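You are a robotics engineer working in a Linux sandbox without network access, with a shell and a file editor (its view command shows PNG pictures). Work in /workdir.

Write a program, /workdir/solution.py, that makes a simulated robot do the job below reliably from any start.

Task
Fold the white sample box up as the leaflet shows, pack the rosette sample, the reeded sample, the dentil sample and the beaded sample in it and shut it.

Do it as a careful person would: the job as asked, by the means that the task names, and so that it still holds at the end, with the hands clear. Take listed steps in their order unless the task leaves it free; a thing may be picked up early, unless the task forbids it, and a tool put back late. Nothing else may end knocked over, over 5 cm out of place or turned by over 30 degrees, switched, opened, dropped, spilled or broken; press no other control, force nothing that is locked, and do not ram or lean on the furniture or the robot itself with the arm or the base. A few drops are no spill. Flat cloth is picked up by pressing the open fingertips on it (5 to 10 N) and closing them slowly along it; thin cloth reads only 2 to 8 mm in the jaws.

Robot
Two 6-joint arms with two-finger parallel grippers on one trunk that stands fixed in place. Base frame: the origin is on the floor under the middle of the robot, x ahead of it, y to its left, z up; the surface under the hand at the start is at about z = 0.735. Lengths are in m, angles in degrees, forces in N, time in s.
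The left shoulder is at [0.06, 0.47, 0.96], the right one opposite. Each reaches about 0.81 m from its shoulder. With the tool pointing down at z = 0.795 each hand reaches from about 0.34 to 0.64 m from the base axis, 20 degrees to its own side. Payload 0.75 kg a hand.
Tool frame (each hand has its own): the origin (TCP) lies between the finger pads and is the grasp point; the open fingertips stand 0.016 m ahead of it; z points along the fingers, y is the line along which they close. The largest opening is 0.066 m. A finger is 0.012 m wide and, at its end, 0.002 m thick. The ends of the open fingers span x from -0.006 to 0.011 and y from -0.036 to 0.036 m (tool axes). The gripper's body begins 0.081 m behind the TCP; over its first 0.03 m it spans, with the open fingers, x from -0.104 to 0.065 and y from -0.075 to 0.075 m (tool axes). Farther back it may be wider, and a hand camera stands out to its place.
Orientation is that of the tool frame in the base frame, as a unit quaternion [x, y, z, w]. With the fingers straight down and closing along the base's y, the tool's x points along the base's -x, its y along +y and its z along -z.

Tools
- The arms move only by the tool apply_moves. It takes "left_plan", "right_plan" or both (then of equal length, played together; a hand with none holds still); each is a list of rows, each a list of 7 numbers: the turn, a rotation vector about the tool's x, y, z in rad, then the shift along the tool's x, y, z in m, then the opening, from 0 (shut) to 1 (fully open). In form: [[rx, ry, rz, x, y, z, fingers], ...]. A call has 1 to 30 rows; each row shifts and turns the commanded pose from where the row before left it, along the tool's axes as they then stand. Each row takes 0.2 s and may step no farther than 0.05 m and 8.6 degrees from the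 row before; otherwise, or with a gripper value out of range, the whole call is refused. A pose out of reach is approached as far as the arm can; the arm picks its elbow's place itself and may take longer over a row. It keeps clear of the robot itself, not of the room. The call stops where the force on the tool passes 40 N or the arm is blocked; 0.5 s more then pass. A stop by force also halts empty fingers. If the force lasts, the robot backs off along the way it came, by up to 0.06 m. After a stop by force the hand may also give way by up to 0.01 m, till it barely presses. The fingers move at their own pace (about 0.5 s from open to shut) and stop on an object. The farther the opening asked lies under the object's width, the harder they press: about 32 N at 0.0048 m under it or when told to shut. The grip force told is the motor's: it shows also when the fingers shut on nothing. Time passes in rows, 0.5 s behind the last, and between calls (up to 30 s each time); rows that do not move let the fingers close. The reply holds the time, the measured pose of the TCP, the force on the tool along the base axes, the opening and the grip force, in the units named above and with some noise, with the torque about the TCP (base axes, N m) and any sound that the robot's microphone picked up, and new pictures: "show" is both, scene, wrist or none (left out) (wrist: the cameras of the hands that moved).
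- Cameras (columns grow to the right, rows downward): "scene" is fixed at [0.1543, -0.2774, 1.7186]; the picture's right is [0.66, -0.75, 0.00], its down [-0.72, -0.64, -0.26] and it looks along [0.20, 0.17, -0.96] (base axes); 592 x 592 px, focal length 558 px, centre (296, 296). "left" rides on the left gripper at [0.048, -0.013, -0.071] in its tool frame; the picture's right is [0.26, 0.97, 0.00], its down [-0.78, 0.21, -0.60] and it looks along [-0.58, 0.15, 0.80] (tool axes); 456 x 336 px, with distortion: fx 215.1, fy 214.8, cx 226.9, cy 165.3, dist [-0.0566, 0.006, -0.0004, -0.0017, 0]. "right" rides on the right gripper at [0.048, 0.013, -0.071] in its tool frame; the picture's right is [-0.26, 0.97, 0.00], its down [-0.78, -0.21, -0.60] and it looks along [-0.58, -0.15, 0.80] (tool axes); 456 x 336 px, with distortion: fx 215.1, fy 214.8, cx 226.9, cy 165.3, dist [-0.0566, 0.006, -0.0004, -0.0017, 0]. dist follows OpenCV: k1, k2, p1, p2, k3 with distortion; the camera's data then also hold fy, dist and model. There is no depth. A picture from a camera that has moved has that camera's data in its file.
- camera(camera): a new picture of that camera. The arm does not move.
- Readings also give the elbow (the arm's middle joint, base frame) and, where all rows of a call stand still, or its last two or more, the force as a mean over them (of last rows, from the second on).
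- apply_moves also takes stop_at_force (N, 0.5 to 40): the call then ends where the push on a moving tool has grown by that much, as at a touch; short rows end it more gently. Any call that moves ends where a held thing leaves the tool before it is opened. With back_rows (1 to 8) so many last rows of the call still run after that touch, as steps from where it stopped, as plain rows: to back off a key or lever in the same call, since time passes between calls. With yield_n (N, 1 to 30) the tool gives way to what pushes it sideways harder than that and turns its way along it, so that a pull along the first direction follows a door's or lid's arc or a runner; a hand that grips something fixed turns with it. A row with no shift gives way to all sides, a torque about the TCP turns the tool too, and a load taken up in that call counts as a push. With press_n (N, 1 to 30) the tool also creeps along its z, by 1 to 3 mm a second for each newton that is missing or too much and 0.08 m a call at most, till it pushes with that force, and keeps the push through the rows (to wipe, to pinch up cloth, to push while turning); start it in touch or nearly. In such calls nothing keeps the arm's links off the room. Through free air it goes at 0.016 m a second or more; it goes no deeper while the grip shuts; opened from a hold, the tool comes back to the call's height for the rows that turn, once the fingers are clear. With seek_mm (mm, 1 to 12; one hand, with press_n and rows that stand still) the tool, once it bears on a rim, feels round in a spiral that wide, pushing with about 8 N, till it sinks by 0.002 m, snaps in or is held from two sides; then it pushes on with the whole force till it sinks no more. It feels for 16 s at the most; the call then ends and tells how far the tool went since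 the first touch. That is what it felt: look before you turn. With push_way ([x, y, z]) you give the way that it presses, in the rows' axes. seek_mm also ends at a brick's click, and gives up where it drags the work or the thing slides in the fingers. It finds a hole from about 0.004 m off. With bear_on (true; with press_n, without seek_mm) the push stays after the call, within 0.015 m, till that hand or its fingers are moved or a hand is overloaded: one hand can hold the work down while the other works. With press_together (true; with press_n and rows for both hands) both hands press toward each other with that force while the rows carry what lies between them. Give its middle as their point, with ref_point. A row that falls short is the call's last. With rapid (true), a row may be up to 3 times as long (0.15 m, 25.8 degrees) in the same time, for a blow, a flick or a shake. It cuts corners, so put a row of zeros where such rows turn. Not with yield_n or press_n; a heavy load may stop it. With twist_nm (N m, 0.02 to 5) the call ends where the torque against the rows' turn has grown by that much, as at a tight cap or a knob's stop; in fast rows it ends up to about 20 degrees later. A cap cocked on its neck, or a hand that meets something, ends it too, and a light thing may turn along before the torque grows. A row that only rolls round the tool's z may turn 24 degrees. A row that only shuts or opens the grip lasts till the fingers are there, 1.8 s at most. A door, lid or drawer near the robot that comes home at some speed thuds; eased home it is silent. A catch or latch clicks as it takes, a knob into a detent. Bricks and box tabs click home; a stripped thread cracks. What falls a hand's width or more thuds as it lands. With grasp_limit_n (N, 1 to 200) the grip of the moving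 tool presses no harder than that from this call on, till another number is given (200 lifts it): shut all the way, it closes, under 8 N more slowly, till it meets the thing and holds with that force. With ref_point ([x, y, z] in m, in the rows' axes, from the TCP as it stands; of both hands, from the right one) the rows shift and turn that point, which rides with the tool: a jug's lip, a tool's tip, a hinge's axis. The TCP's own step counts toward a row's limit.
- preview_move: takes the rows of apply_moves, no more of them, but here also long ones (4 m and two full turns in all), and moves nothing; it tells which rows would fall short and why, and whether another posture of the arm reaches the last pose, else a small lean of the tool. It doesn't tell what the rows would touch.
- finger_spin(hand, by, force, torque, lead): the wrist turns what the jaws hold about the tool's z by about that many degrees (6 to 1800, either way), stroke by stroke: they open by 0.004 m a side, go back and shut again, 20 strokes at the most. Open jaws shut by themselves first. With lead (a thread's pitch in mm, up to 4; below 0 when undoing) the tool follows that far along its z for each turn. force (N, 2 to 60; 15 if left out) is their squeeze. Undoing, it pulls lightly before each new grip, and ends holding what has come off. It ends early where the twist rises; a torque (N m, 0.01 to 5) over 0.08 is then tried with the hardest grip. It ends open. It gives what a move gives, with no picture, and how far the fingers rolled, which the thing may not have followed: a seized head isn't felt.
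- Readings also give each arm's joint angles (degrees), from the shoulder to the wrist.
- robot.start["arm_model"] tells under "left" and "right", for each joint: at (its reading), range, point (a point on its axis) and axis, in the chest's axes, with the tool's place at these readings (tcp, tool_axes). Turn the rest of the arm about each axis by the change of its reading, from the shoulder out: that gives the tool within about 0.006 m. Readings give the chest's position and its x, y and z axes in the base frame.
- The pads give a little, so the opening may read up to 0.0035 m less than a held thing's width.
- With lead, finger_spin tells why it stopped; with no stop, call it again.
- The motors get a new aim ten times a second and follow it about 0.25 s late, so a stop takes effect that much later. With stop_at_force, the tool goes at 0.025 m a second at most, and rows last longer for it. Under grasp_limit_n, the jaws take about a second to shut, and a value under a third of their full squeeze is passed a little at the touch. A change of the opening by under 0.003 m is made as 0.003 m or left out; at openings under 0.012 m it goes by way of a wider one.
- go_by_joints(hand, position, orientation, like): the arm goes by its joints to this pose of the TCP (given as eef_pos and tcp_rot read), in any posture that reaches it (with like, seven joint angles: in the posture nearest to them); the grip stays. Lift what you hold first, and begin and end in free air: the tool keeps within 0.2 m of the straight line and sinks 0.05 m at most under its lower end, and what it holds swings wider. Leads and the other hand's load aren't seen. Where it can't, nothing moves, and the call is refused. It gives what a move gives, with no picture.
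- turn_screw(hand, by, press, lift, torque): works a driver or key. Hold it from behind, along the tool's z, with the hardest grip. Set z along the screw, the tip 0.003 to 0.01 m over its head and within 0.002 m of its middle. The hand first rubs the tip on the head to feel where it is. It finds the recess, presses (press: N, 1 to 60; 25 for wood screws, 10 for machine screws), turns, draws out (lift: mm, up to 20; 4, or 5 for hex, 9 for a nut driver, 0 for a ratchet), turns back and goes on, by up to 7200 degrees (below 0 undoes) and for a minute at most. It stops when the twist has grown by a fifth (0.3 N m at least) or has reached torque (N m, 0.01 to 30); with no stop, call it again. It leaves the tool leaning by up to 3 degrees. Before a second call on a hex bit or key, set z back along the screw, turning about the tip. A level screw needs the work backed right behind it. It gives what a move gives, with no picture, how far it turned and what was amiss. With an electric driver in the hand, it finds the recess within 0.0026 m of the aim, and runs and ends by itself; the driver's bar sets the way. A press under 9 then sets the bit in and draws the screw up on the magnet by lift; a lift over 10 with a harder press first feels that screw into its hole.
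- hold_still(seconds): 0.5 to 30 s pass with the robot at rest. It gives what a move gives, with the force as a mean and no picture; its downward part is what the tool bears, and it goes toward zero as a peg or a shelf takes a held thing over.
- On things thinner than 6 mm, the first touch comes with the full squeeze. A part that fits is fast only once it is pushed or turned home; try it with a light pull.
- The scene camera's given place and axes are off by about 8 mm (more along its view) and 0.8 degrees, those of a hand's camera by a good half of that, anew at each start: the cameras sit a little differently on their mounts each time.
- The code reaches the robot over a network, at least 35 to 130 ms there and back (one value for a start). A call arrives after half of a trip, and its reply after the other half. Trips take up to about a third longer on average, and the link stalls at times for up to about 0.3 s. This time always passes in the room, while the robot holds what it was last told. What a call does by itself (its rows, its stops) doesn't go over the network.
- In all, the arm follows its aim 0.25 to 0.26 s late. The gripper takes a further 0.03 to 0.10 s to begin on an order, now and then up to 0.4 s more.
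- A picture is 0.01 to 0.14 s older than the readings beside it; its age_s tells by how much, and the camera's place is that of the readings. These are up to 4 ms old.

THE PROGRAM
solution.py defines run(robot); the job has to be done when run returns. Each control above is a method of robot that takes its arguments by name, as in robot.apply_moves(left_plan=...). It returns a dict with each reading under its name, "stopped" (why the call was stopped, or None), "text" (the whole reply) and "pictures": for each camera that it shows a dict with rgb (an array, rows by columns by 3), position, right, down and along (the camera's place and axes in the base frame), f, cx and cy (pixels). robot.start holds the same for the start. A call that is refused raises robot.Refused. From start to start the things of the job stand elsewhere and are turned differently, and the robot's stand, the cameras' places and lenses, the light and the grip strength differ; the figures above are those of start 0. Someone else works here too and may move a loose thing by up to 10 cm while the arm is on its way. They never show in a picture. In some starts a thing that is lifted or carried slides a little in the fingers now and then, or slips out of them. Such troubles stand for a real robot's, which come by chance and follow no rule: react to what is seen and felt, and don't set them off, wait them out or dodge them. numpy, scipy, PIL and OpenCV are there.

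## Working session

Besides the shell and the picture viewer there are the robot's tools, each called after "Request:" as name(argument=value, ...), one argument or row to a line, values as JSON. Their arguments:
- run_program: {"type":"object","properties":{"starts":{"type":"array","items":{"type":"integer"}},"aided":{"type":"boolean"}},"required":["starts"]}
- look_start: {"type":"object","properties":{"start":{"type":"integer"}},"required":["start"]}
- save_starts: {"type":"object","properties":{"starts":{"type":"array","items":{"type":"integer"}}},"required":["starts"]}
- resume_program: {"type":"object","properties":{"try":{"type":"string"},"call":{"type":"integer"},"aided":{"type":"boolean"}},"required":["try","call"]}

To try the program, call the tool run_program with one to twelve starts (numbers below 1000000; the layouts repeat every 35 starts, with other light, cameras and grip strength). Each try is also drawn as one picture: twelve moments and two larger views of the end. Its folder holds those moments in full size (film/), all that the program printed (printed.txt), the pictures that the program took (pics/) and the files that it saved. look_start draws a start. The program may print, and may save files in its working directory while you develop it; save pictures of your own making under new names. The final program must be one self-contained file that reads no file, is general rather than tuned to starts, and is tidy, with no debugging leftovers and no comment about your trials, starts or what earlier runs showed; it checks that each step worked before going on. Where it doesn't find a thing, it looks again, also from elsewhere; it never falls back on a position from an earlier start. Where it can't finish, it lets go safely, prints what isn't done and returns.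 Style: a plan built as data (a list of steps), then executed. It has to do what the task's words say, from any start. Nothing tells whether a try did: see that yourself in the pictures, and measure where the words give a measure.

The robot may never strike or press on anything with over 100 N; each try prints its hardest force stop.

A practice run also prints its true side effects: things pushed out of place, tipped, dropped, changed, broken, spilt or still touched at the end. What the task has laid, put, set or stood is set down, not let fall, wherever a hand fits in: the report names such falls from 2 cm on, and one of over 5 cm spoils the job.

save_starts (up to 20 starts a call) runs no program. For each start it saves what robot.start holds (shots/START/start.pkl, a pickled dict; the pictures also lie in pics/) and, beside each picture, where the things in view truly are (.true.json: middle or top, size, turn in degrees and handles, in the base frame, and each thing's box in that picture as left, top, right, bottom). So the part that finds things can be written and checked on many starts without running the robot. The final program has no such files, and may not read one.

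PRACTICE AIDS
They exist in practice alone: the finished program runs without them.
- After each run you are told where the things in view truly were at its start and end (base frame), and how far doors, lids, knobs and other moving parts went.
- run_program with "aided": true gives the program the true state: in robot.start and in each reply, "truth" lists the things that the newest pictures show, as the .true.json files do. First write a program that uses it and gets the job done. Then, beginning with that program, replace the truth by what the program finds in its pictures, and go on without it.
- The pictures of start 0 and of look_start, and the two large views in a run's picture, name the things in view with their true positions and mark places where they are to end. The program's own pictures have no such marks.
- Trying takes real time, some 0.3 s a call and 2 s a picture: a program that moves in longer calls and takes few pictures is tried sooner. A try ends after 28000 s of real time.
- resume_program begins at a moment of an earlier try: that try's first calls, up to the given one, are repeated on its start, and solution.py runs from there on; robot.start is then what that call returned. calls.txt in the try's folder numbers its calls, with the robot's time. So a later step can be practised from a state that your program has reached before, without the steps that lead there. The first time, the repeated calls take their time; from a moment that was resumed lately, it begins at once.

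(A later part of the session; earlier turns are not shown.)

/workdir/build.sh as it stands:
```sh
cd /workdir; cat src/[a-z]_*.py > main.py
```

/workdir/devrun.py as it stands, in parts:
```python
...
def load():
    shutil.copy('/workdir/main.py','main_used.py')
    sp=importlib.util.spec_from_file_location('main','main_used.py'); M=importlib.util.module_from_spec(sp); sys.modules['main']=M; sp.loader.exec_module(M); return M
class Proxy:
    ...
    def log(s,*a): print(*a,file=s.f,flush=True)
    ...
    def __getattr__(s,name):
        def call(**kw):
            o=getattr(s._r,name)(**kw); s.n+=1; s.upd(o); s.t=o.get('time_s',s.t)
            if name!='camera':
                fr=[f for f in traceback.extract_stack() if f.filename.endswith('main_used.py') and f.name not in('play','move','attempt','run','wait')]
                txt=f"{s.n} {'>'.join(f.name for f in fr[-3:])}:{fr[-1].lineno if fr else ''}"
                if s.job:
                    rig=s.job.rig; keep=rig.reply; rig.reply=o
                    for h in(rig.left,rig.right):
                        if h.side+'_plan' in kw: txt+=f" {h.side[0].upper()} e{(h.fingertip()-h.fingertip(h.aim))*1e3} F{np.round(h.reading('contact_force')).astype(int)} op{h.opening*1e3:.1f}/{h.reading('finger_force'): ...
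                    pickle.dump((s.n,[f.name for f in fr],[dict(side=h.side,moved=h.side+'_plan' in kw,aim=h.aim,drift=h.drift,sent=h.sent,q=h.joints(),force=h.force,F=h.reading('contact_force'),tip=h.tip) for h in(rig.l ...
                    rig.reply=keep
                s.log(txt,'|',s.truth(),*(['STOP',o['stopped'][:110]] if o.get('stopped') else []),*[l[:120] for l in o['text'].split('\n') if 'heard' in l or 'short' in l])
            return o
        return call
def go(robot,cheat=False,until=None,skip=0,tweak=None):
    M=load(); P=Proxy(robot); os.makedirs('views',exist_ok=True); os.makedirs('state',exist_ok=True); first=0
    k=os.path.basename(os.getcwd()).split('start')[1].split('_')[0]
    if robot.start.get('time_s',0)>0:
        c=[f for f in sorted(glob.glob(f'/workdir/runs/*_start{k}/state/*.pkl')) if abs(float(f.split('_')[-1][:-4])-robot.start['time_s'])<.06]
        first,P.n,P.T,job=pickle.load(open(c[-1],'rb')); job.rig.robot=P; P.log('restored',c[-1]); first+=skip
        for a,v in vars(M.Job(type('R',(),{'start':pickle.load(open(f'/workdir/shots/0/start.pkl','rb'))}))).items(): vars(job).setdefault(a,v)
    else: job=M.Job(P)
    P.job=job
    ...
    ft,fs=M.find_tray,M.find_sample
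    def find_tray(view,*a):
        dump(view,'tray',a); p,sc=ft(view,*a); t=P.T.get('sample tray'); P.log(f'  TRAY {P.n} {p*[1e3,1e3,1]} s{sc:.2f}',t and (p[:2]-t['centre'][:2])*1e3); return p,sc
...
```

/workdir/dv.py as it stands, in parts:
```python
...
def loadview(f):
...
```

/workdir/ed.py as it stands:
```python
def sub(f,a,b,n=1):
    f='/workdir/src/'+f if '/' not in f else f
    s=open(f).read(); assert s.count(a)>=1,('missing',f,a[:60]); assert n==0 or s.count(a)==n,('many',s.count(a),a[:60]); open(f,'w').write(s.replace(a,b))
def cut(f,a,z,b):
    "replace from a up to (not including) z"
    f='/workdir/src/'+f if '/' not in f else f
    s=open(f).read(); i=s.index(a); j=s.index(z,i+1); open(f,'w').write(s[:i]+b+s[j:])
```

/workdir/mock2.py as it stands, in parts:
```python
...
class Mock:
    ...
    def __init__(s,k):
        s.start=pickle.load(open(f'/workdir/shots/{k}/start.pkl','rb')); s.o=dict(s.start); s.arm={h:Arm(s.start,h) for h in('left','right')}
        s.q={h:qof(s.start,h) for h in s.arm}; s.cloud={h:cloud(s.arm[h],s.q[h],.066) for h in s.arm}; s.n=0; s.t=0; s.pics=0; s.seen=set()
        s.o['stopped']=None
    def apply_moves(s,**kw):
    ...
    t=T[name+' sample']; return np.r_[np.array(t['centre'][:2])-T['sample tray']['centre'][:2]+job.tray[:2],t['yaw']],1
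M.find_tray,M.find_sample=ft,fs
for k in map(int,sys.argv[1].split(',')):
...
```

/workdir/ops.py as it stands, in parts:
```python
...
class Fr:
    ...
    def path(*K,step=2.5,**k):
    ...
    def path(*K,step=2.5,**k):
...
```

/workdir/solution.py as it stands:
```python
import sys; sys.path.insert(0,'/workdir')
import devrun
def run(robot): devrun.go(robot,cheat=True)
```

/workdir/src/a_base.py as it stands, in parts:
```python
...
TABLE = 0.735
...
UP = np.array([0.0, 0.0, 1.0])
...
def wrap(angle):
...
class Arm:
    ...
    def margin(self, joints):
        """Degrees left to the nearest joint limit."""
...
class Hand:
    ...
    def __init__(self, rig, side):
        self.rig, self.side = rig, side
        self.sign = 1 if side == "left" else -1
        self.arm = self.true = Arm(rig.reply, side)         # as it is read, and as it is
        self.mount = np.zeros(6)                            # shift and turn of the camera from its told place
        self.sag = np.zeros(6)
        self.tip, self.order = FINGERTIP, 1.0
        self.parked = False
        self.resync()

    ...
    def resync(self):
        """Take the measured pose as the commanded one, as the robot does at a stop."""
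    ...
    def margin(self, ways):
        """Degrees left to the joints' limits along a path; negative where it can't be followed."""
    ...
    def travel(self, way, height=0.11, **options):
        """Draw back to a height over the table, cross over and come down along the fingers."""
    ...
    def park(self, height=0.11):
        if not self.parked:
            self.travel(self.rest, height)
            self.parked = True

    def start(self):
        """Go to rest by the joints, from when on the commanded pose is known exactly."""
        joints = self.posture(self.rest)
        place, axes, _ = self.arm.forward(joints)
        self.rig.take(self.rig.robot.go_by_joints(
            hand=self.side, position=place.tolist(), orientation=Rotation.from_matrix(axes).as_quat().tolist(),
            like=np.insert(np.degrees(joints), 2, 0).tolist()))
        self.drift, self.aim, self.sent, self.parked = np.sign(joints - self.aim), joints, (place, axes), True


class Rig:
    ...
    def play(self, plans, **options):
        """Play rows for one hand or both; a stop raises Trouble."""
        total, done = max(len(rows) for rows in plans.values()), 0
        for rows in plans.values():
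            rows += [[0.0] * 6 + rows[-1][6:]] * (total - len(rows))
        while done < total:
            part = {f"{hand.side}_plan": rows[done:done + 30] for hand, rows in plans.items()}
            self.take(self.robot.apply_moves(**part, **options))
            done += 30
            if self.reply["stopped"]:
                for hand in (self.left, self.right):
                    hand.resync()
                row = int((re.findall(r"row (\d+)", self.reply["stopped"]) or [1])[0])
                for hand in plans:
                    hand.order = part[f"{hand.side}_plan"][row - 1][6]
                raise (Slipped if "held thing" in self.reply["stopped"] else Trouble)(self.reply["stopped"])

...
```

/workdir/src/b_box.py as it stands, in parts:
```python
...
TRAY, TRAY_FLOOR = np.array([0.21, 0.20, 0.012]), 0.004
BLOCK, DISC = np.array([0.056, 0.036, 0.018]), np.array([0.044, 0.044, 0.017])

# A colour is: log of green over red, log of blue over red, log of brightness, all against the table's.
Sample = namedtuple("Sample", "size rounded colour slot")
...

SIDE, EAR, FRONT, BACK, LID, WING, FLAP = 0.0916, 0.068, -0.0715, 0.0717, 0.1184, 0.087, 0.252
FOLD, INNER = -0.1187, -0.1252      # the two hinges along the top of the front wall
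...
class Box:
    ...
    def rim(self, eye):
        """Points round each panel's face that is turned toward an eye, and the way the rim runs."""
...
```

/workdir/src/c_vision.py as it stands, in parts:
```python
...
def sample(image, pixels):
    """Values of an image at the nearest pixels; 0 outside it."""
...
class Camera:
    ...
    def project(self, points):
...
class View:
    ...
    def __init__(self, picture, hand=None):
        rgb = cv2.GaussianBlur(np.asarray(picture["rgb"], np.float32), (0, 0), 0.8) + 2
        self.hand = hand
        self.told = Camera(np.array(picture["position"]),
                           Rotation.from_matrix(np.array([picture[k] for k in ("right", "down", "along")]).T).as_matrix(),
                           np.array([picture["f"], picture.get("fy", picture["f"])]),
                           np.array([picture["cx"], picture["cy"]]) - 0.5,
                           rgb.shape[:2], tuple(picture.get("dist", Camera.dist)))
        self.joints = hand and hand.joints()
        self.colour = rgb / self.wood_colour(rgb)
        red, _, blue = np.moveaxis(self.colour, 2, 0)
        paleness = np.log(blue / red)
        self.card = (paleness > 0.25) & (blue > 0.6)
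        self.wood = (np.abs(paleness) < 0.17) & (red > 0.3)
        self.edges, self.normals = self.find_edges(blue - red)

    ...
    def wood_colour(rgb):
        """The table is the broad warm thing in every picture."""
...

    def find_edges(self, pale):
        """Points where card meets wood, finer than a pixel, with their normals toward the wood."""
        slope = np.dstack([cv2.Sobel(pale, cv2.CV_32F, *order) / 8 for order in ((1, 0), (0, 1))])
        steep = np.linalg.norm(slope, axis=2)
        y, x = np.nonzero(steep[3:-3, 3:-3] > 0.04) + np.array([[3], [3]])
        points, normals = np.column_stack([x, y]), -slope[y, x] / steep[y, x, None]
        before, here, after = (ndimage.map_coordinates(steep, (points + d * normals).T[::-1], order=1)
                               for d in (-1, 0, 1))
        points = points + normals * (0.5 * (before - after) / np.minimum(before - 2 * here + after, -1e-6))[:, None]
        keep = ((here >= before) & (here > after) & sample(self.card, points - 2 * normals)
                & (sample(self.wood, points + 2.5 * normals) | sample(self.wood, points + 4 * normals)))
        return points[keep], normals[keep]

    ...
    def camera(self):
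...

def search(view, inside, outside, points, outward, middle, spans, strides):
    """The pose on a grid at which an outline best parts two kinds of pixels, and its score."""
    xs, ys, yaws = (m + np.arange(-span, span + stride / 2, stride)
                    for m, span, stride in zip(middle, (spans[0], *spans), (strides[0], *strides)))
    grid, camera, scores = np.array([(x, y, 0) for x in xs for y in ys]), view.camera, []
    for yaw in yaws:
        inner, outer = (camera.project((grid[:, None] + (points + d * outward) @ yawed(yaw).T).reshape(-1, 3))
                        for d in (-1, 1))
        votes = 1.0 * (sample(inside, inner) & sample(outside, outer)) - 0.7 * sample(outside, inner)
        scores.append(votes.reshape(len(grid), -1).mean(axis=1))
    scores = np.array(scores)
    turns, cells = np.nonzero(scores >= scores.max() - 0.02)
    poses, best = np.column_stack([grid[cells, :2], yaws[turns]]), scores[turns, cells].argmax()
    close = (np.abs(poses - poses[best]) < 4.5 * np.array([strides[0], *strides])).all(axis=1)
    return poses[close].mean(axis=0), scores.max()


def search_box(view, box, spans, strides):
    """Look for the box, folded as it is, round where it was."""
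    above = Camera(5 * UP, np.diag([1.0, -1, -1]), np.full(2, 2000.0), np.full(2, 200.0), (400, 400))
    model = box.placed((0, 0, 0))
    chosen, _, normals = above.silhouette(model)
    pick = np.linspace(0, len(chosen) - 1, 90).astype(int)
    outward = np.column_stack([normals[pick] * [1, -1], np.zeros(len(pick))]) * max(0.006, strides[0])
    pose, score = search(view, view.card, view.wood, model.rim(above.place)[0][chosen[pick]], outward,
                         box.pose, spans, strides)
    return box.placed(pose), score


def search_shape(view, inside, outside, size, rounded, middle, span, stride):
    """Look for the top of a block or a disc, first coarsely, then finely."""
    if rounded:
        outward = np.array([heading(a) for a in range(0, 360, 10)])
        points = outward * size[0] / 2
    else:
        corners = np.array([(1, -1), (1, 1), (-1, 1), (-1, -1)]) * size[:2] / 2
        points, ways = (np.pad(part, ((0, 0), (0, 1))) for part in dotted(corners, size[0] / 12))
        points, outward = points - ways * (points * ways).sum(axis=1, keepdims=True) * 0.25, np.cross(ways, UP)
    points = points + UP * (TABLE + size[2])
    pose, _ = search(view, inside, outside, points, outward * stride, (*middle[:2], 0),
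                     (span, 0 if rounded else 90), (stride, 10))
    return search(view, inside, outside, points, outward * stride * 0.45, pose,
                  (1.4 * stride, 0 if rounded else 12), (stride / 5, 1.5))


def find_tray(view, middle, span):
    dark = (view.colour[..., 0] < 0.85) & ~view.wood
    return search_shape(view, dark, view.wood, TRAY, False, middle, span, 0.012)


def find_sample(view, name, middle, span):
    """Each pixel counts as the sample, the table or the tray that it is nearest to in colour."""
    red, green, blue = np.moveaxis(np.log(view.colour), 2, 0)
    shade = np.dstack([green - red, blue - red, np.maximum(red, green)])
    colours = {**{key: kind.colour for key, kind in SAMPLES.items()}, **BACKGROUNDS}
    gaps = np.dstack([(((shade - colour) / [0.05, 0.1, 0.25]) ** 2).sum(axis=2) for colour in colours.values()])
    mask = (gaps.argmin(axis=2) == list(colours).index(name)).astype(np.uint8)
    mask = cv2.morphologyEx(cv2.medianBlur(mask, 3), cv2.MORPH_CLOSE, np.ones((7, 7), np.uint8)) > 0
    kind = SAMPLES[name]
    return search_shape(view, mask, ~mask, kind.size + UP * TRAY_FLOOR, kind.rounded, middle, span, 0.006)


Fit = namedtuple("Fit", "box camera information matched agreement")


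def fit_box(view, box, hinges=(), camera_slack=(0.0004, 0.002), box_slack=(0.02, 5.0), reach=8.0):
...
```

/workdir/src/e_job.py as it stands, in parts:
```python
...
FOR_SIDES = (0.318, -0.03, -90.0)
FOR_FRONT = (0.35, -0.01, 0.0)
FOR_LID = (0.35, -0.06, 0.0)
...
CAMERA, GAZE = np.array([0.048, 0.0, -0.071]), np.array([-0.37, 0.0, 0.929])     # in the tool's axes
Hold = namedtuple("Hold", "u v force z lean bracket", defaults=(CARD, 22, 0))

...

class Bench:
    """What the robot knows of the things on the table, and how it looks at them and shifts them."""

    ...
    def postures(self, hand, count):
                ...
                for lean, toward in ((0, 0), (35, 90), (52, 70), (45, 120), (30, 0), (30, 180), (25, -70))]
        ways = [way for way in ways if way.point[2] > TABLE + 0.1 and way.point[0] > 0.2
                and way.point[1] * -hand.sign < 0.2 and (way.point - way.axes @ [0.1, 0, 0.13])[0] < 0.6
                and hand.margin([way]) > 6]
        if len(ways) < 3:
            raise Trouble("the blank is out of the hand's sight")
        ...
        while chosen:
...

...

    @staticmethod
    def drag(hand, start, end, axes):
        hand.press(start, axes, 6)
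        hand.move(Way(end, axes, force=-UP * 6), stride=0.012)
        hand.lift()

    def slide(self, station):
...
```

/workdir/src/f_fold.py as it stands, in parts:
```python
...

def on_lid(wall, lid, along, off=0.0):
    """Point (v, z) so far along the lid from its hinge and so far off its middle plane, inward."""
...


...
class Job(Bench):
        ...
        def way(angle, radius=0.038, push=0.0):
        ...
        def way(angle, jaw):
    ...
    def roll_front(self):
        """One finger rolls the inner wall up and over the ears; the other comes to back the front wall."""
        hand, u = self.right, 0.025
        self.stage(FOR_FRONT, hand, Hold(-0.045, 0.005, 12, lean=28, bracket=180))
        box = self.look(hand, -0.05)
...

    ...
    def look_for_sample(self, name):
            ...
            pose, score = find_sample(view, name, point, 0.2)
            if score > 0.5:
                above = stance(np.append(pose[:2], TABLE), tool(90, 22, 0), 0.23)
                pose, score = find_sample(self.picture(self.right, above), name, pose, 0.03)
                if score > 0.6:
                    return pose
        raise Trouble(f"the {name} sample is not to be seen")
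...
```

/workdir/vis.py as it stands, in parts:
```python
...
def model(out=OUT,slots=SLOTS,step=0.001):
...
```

View /tmp/t.png

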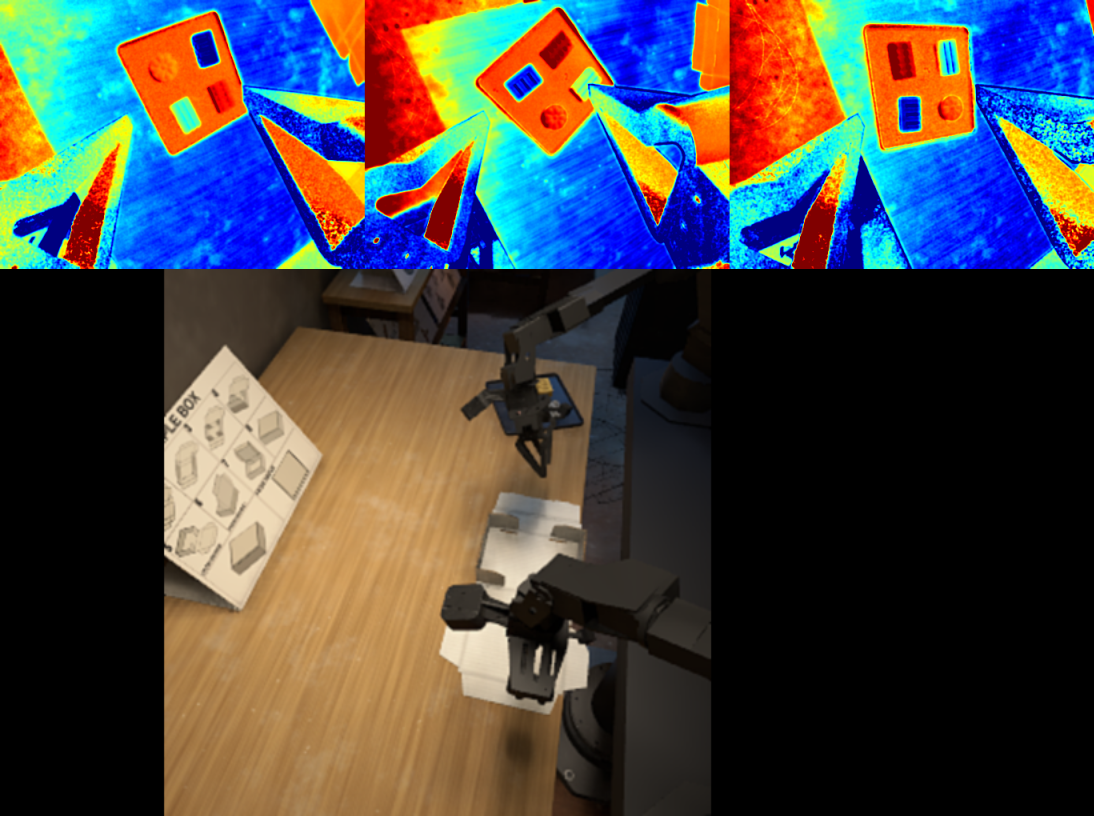

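```bash
cd /workdir; cat > /tmp/e.py <<'EOF'
import sys; sys.path.insert(0,'/workdir')
from ed import *
f='c_vision.py'
cut(f,'        self.card = (paleness > 0.25)','        self.edges, self.normals','''        sheen = self.local_mean(paleness, (np.abs(paleness) < 0.32) & (red > 0.3))
        self.card = (paleness > np.maximum(0.25, sheen + 0.18)) & (blue > 0.6)
        self.wood = (np.abs(paleness - sheen) < 0.16) & (red > 0.3)
''')
sub(f,'''    def find_edges(self, pale):''','''    @staticmethod
    def local_mean(values, mask):
        total, count = (cv2.GaussianBlur(np.float32(part), (0, 0), 20) for part in (values * mask, mask))
        return total / (count + 0.03)

    def find_edges(self, pale):''')
sub(f,'''def search(view, inside, outside, points, outward, middle, spans, strides):
    """The pose on a grid at which an outline best parts two kinds of pixels, and its score."""''','''def against_wood(view, inside):
    """A vote for an outline that has a mask within it and wood round it."""
    return lambda inner, outer: (sample(inside, inner) & sample(view.wood, outer)) - 0.7 * sample(view.wood, inner)


def search(view, vote, points, outward, middle, spans, strides):
    """The pose on a grid at which an outline gets the best votes, and its score."""''')
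sub(f,'''        votes = 1.0 * (sample(inside, inner) & sample(outside, outer)) - 0.7 * sample(outside, inner)
        scores.append(votes.reshape''','''        scores.append(vote(inner, outer).reshape''')
sub(f,'search(view, view.card, view.wood, model.rim(above.place)[0][chosen[pick]], outward,\n                         box.pose','search(view, against_wood(view, view.card), model.rim(above.place)[0][chosen[pick]], outward,\n                         box.pose')
sub(f,'def search_shape(view, inside, outside, size','def search_shape(view, vote, size')
sub(f,'search(view, inside, outside, points, outward * stride','search(view, vote, points, outward * stride',2)
cut(f,'def find_tray(view','Fit = namedtuple','''def find_tray(view, middle, span):
    dark = (view.colour[..., 0] < 0.9) & ~view.wood
    return search_shape(view, against_wood(view, dark), TRAY, False, middle, span, 0.012)


def find_sample(view, name, middle, span):
    """A sample has its own tint, and is brighter than what lies round it or else tinted otherwise."""
    kind = SAMPLES[name]
    red, green, blue = np.moveaxis(np.log(cv2.medianBlur(view.colour, 5)), 2, 0)
    off_tint = np.hypot((green - red - kind.tint[0]) / 0.08, (blue - red - kind.tint[1]) / 0.15)
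    brightness = np.maximum(red, green)
    likeness, likely = brightness - np.clip(off_tint - 1, 0, 2), (off_tint < 1.5) & (brightness > -0.7)

    def vote(inner, outer):
        return sample(likely, inner) * np.clip((sample(likeness, inner) - sample(likeness, outer)) / 0.3, -0.5, 1)

    return search_shape(view, vote, kind.size + UP * TRAY_FLOOR, kind.rounded, middle, span, 0.006)


''')
sub(f,'self.colour = rgb / self.wood_colour(rgb)','self.colour = np.float32(rgb / self.wood_colour(rgb))')
f='b_box.py'
cut(f,'# A colour is','SIDE, EAR','''# A tint is the log of green over red and of blue over red, against the table's. A slot is a place (u, v).
Sample = namedtuple("Sample", "size rounded tint slot")
SAMPLES = {
    "rosette": Sample(DISC, True, (0.21, 0.53), (0.020, -0.029)),
    "reeded": Sample(BLOCK, False, (-0.04, 0.23), (-0.005, 0.029)),
    "dentil": Sample(BLOCK, False, (0.04, -0.22), (0.047, 0.029)),
    "beaded": Sample(BLOCK, False, (0.26, 0.66), (-0.046, -0.024)),
}

''')
f='e_job.py'
cut(f,'        ways = [way for way in ways if way.point[2]','        if len(ways) < 3','''        ways = [way for way in ways if in_free_air(way) and way.point[1] * -hand.sign < 0.2 and hand.margin([way]) > 6]
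''')
sub(f,'''class Bench:''','''def in_free_air(way):
    """Whether the whole hand stays above the robot's own platform and short of the leaflet."""
    x, _, z = (way.tcp + HAND_CORNERS @ way.axes.T).T
    return z.min() > TABLE + 0.115 and x.min() > 0.17 and x.max() < 0.61


class Bench:''')
sub(f,'Hold = namedtuple','''HAND_CORNERS = np.array([(x, y * side, z) for side in (1, -1) for x, y, z in (
    (0, 0.036, 0.016), (0, 0.075, -0.081), (-0.104, 0.025, -0.085), (-0.104, 0.025, -0.135), (0.065, 0.03, -0.06))])
Hold = namedtuple''')
f='a_base.py'
sub(f,'''            self.travel(self.rest, height)
            self.parked = True
''','''            self.travel(self.rest, height)
            self.parked = True
        if self.fell_short:
            self.start()
''')
sub(f,'''        self.parked = False
        self.resync()''','''        self.parked = self.fell_short = False
        self.resync()''')
sub(f,'''self.drift, self.aim, self.sent, self.parked = np.sign(joints - self.aim), joints, (place, axes), True
''','''self.drift, self.aim, self.sent = np.sign(joints - self.aim), joints, (place, axes)
        self.parked, self.fell_short = True, False
''')
sub(f,'''            done += 30
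''','''            done += 30
            for hand in plans:
                hand.fell_short |= f"{hand.side} hand out of reach" in self.reply["text"]
''')
sub('f_fold.py','Hold(-0.045, 0.005, 12, lean=28, bracket=180)','BESIDE_FRONT',2)
sub('f_fold.py','''def on_lid(''','''BESIDE_FRONT = Hold(-0.035, 0.005, 12, lean=28, bracket=180)


def on_lid(''')
sub('e_job.py','FOR_FRONT = (0.35,','FOR_FRONT = (0.355,')
sub('./mock2.py','M.find_tray,M.find_sample=ft,fs','M.find_tray,M.find_sample=ft,fs; M.SLACK=M.DROOP=np.zeros(6); M.SLACK_GAIN=0; M.STIFFNESS=1e9')
sub('./mock2.py',"s.o['stopped']=None","s.o['stopped']=None; s.o['text']=''")
sub('./devrun.py',"l[:120] for l","l[:260] for l")
EOF
python3 /tmp/e.py; sh build.sh; cat > t2.py <<'EOF'
from dv import *
ims=[]
for f in sorted(glob.glob('runs/03[67]*/views/*_tray.pkl')):
    v,T,fresh,more=loadview(f); p,s=M.find_tray(v,*more[0]); t=T['sample tray']; g=p[:2]-t['centre'][:2]; out=f'{f[5:30]} tray {s:.2f} {(g*1e3).round()} {M.wrap(2*(p[2]-t["yaw"]))/2:.0f}'
    for n in M.SAMPLES:
        q,s=M.find_sample(v,n,p,.2); t=T[n+' sample']; out+=f' | {n[:3]} {s:.2f} {((q[:2]-g-t["centre"][:2])*1e3).round()} {M.wrap(2*(q[2]-t["yaw"]))/2*(n!="rosette"):.0f}'
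    print(out)
EOF
python3 t2.py & python3 mock2.py 8 2>&1 | grep -v "{'leaflet': -\?[0-9]*} " | cut -c1-200; wait
```

```text
  start the front wall ['right'] {'body-box': 9} ['start_front:1218', 'start_fold:1158', 'pinch_up:1143']
  start the front wall ['right'] {'limit': 5, 'body-box': 9} ['start_front:1218', 'start_fold:1158', 'pinch_up:1145']
  start the front wall ['right'] {'limit': 5, 'body-box': 11} ['start_front:1218', 'start_fold:1158', 'pinch_up:1149']
  loosen the front wall's creases ['right'] {'hands': 11} ['break_front:1225', 'sweep:1177']
  roll the front wall up and over ['right'] {'hands': -1} ['roll_front:1252']
  roll the front wall up and over ['right'] {'hands': -1} ['roll_front:1256']
  roll the front wall up and over ['right'] {'hands': -1} ['roll_front:1258']
  roll the front wall up and over ['right'] {'hands': -1} ['roll_front:1259']
  roll the front wall up and over ['right'] {'hands': -1} ['roll_front:1263', 'let_go:1050']
  roll the front wall up and over ['right'] {'hands': -1} ['roll_front:1263', 'let_go:1051']
  fold the right wing ['left'] {'limit': 5} ['roll_panel:1196', 'grip:1033', 'travel:329']
  fold the right wing ['left'] {'body-box': 2} ['fold_wing:1332', 'roll_panel:1197']
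  fold the right wing ['left'] {'body-box': 3} ['fold_wing:1332', 'roll_panel:1200']
  shut the box ['left'] {'body-box': 2} ['shut:1419']
  shut the box ['left'] {'body-box': 1} ['shut:1421', 'lower_lid:1403']
  shut the box ['left'] {'body-box': 9} ['shut:1430', 'lower_lid:1403']
  make room for the tray ['right'] {'body-box': 1} ['push_box_away:1459']
8 calls 396 pics 91 t 1053
036_start0/views/0049_tra tray 0.71 [23. -3.] -1 | ros 0.61 [ 28. 118.] -0 | ree 0.56 [-144.  152.] 76 | den 0.37 [184. -60.] -15 | bea 0.71 [-11.  64.] -84
036_start0/views/0052_tra tray 0.98 [-2. -7.] -1 | ros 1.00 [-2.  2.] -0 | ree 1.00 [-3. -1.] -4 | den 1.00 [-1.  2.] -3 | bea 0.92 [-2. -0.] -1
036_start0/views/0055_tra tray 0.96 [-6. -4.] -1 | ros 1.00 [ 2. -1.] -0 | ree 1.00 [ 0. -3.] -4 | den 1.00 [ 3. -1.] -3 | bea 0.94 [ 2. -4.] -2
036_start0/views/0064_tra tray 0.98 [-8. -6.] 2 | ros 1.00 [2. 1.] -0 | ree 1.00 [-0. -1.] -2 | den 1.00 [2. 1.] -3 | bea 0.84 [ 2. -2.] -1
037_start3/views/0043_tra tray 0.96 [-2. -2.] -0 | ros 1.00 [ 3. -1.] 0 | ree 1.00 [ 5. -1.] -3 | den 0.98 [ 5. -4.] -0 | bea 1.00 [ 3. -1.] -0
037_start3/views/0046_tra tray 0.94 [ -1. -11.] -0 | ros 1.00 [2. 3.] 0 | ree 0.82 [1. 2.] -2 | den 1.00 [2. 4.] -2 | bea 1.00 [3. 3.] -1
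037_start3/views/0049_tra tray 0.92 [ 2. -7.] -1 | ros 1.00 [-0. -1.] 0 | ree 0.82 [-2. -2.] -0 | den 1.00 [-0.  1.] -1 | bea 1.00 [ 1. -0.] -1
037_start3/views/0058_tra tray 0.92 [-0. -7.] -1 | ros 0.85 [-1.  4.] 0 | ree 0.82 [-3.  1.] -3 | den 0.65 [-1. -0.] -2 | bea 0.62 [117. -45.] 76
037_start6/views/0046_tra tray 0.83 [2. 7.] -2 | ros 1.00 [2. 2.] 0 | ree 1.00 [1. 2.] -6 | den 0.96 [4. 1.] 0 | bea 1.00 [ 2. -1.] -2
037_start6/views/0049_tra tray 1.00 [-2.  4.] -1 | ros 1.00 [ 0. -1.] 0 | ree 1.00 [-0. -0.] -7 | den 1.00 [-1. -2.] -3 | bea 1.00 [-2. -1.] -3
037_start6/views/0052_tra tray 1.00 [-2.  3.] -0 | ros 1.00 [-0. -1.] 0 | ree 1.00 [-1. -0.] -6 | den 1.00 [-1. -2.] -3 | bea 1.00 [-3. -1.] -2
037_start6/views/0060_tra tray 0.92 [1. 4.] 0 | ros 1.00 [-0.  2.] 0 | ree 1.00 [-3.  3.] -2 | den 1.00 [-2.  0.] 0 | bea 0.67 [-4.  2.] 0
```

```bash
cd /workdir; cat > /tmp/e.py <<'EOF'
import sys; sys.path.insert(0,'/workdir')
from ed import *
sub('f_fold.py','Hold(-0.035, 0.005,','Hold(-0.038, 0.005,')
sub('f_fold.py','hand, u = self.right, 0.025','hand, u = self.right, 0.032')
sub('c_vision.py','np.clip((sample(likeness, inner) - sample(likeness, outer)) / 0.3, -0.5, 1)','np.tanh((sample(likeness, inner) - sample(likeness, outer)) / 0.35)')
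EOF
python3 /tmp/e.py; sh build.sh; cat > t1.py <<'EOF'
from dv import *
ims=[]
for f in ['runs/036_start0/views/0064_tray.pkl','runs/037_start3/views/0058_tray.pkl','runs/037_start6/views/0060_tray.pkl']:
    v,T,fresh,more=loadview(f); r,g,b=np.moveaxis(np.log(cv2.medianBlur(v.colour,5)),2,0); p,s=M.find_tray(v,*more[0]); gg=p[:2]-T['sample tray']['centre'][:2]
    for n in ['sample tray']+[k+' sample' for k in M.SAMPLES]:
        x,y=np.rint(v.camera.project(np.r_[T[n]['centre'][:2]+gg,.755][None])[0]).astype(int); m=lambda a:np.median(a[y-5:y+6,x-5:x+6]); print(f[9:15],n,np.round([m(g-r),m(b-r),m(np.maximum(r,g))],2))
EOF
python3 t1.py
```

```text
start0 sample tray [ 0.23  0.6  -0.18]
start0 rosette sample [0.23 0.59 0.36]
start0 reeded sample [-0.05  0.25  0.14]
start0 dentil sample [ 0.04 -0.19  0.34]
start0 beaded sample [0.28 0.69 0.17]
start3 sample tray [ 0.22  0.6  -0.36]
start3 rosette sample [0.25 0.66 0.34]
start3 reeded sample [-0.03  0.28 -0.02]
start3 dentil sample [ 0.08 -0.07  0.13]
start3 beaded sample [0.31 0.8  0.02]
start6 sample tray [ 0.21  0.58 -0.4 ]
start6 rosette sample [0.23 0.61 0.39]
start6 reeded sample [-0.12  0.12  0.01]
start6 dentil sample [ 0.04 -0.15  0.23]
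start6 beaded sample [ 0.3   0.78 -0.03]
```

```bash
cd /workdir; cat > /tmp/e.py <<'EOF'
import sys; sys.path.insert(0,'/workdir')
from ed import *
sub('c_vision.py','/ 0.08, (blue - red - kind.tint[1]) / 0.15)','/ 0.09, (blue - red - kind.tint[1]) / 0.2)')
sub('c_vision.py','brightness - np.clip(off_tint - 1, 0, 2), (off_tint < 1.5) & (brightness > -0.7)','brightness - 0.4 * np.minimum(off_tint, 3), (off_tint < 1.5) & (brightness > -0.8)')
for a,b in(('(0.21, 0.53)','(0.23, 0.58)'),('(-0.04, 0.23)','(-0.05, 0.22)'),('(0.04, -0.22)','(0.05, -0.17)'),('(0.26, 0.66)','(0.28, 0.72)')): sub('b_box.py',a,b)
sub('f_fold.py','''            if score > 0.5:
                above''','''            if score > 0.45:
                above''')
sub('f_fold.py','if score > 0.6:\n                    return pose','if score > 0.55:\n                    return pose')
sub('./solution.py','cheat=True','cheat=False')
EOF
python3 /tmp/e.py; sh build.sh; python3 t2.py | cut -c5-
```

```text
start0/views/0049_tra tray 0.71 [23. -3.] -1 | ros 0.61 [ 28. 118.] -0 | ree 0.50 [79. 18.] -15 | den 0.50 [182. -55.] -6 | bea 0.59 [-13.  65.] -81
start0/views/0052_tra tray 0.98 [-2. -7.] -1 | ros 0.97 [-2.  2.] -0 | ree 1.00 [-3. -0.] -1 | den 1.00 [-1.  2.] -1 | bea 0.89 [-2. -1.] -1
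start0/views/0055_tra tray 0.96 [-6. -4.] -1 | ros 0.97 [ 2. -1.] -0 | ree 1.00 [ 0. -3.] -1 | den 1.00 [ 3. -1.] -0 | bea 0.89 [ 2. -4.] -2
start0/views/0064_tra tray 0.98 [-8. -6.] 2 | ros 0.97 [2. 1.] -0 | ree 1.00 [ 0. -1.] -3 | den 1.00 [3. 1.] -1 | bea 0.87 [ 2. -2.] -1
start3/views/0043_tra tray 0.96 [-2. -2.] -0 | ros 0.98 [ 3. -0.] 0 | ree 0.98 [ 5. -1.] 1 | den 0.99 [ 5. -4.] 1 | bea 0.98 [ 3. -1.] 1
start3/views/0046_tra tray 0.94 [ -1. -11.] -0 | ros 0.99 [2. 3.] 0 | ree 0.83 [1. 2.] 0 | den 1.00 [2. 4.] -1 | bea 0.97 [3. 3.] -1
start3/views/0049_tra tray 0.92 [ 2. -7.] -1 | ros 0.99 [-0. -1.] 0 | ree 0.82 [-2. -1.] 0 | den 1.00 [-1.  1.] -1 | bea 0.97 [ 1. -1.] -1
start3/views/0058_tra tray 0.92 [-0. -7.] -1 | ros 0.98 [-2.  1.] 0 | ree 0.84 [-3.  1.] -0 | den 1.00 [-2.  2.] -0 | bea 0.91 [-2.  2.] 0
start6/views/0046_tra tray 0.83 [2. 7.] -2 | ros 1.00 [2. 2.] 0 | ree 0.97 [2. 1.] 1 | den 1.00 [3. 3.] 1 | bea 0.99 [ 2. -1.] -0
start6/views/0049_tra tray 1.00 [-2.  4.] -1 | ros 1.00 [ 0. -1.] 0 | ree 1.00 [-0. -1.] 0 | den 1.00 [ 0. -1.] -2 | bea 0.98 [-1. -1.] -1
start6/views/0052_tra tray 1.00 [-2.  3.] -0 | ros 1.00 [-0. -1.] 0 | ree 1.00 [-1. -0.] -1 | den 1.00 [-1. -1.] 1 | bea 0.98 [-2. -1.] -1
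start6/views/0060_tra tray 0.92 [1. 4.] 0 | ros 0.99 [1. 1.] 0 | ree 0.99 [-2.  2.] -1 | den 1.00 [-2. -1.] 0 | bea 0.96 [-2.  1.] -1
```

```bash
cd /workdir && sh build.sh && cat solution.py && wc -l main.py
```

```text
import sys; sys.path.insert(0,'/workdir')
import devrun
def run(robot): devrun.go(robot,cheat=False)
1524 main.py
```

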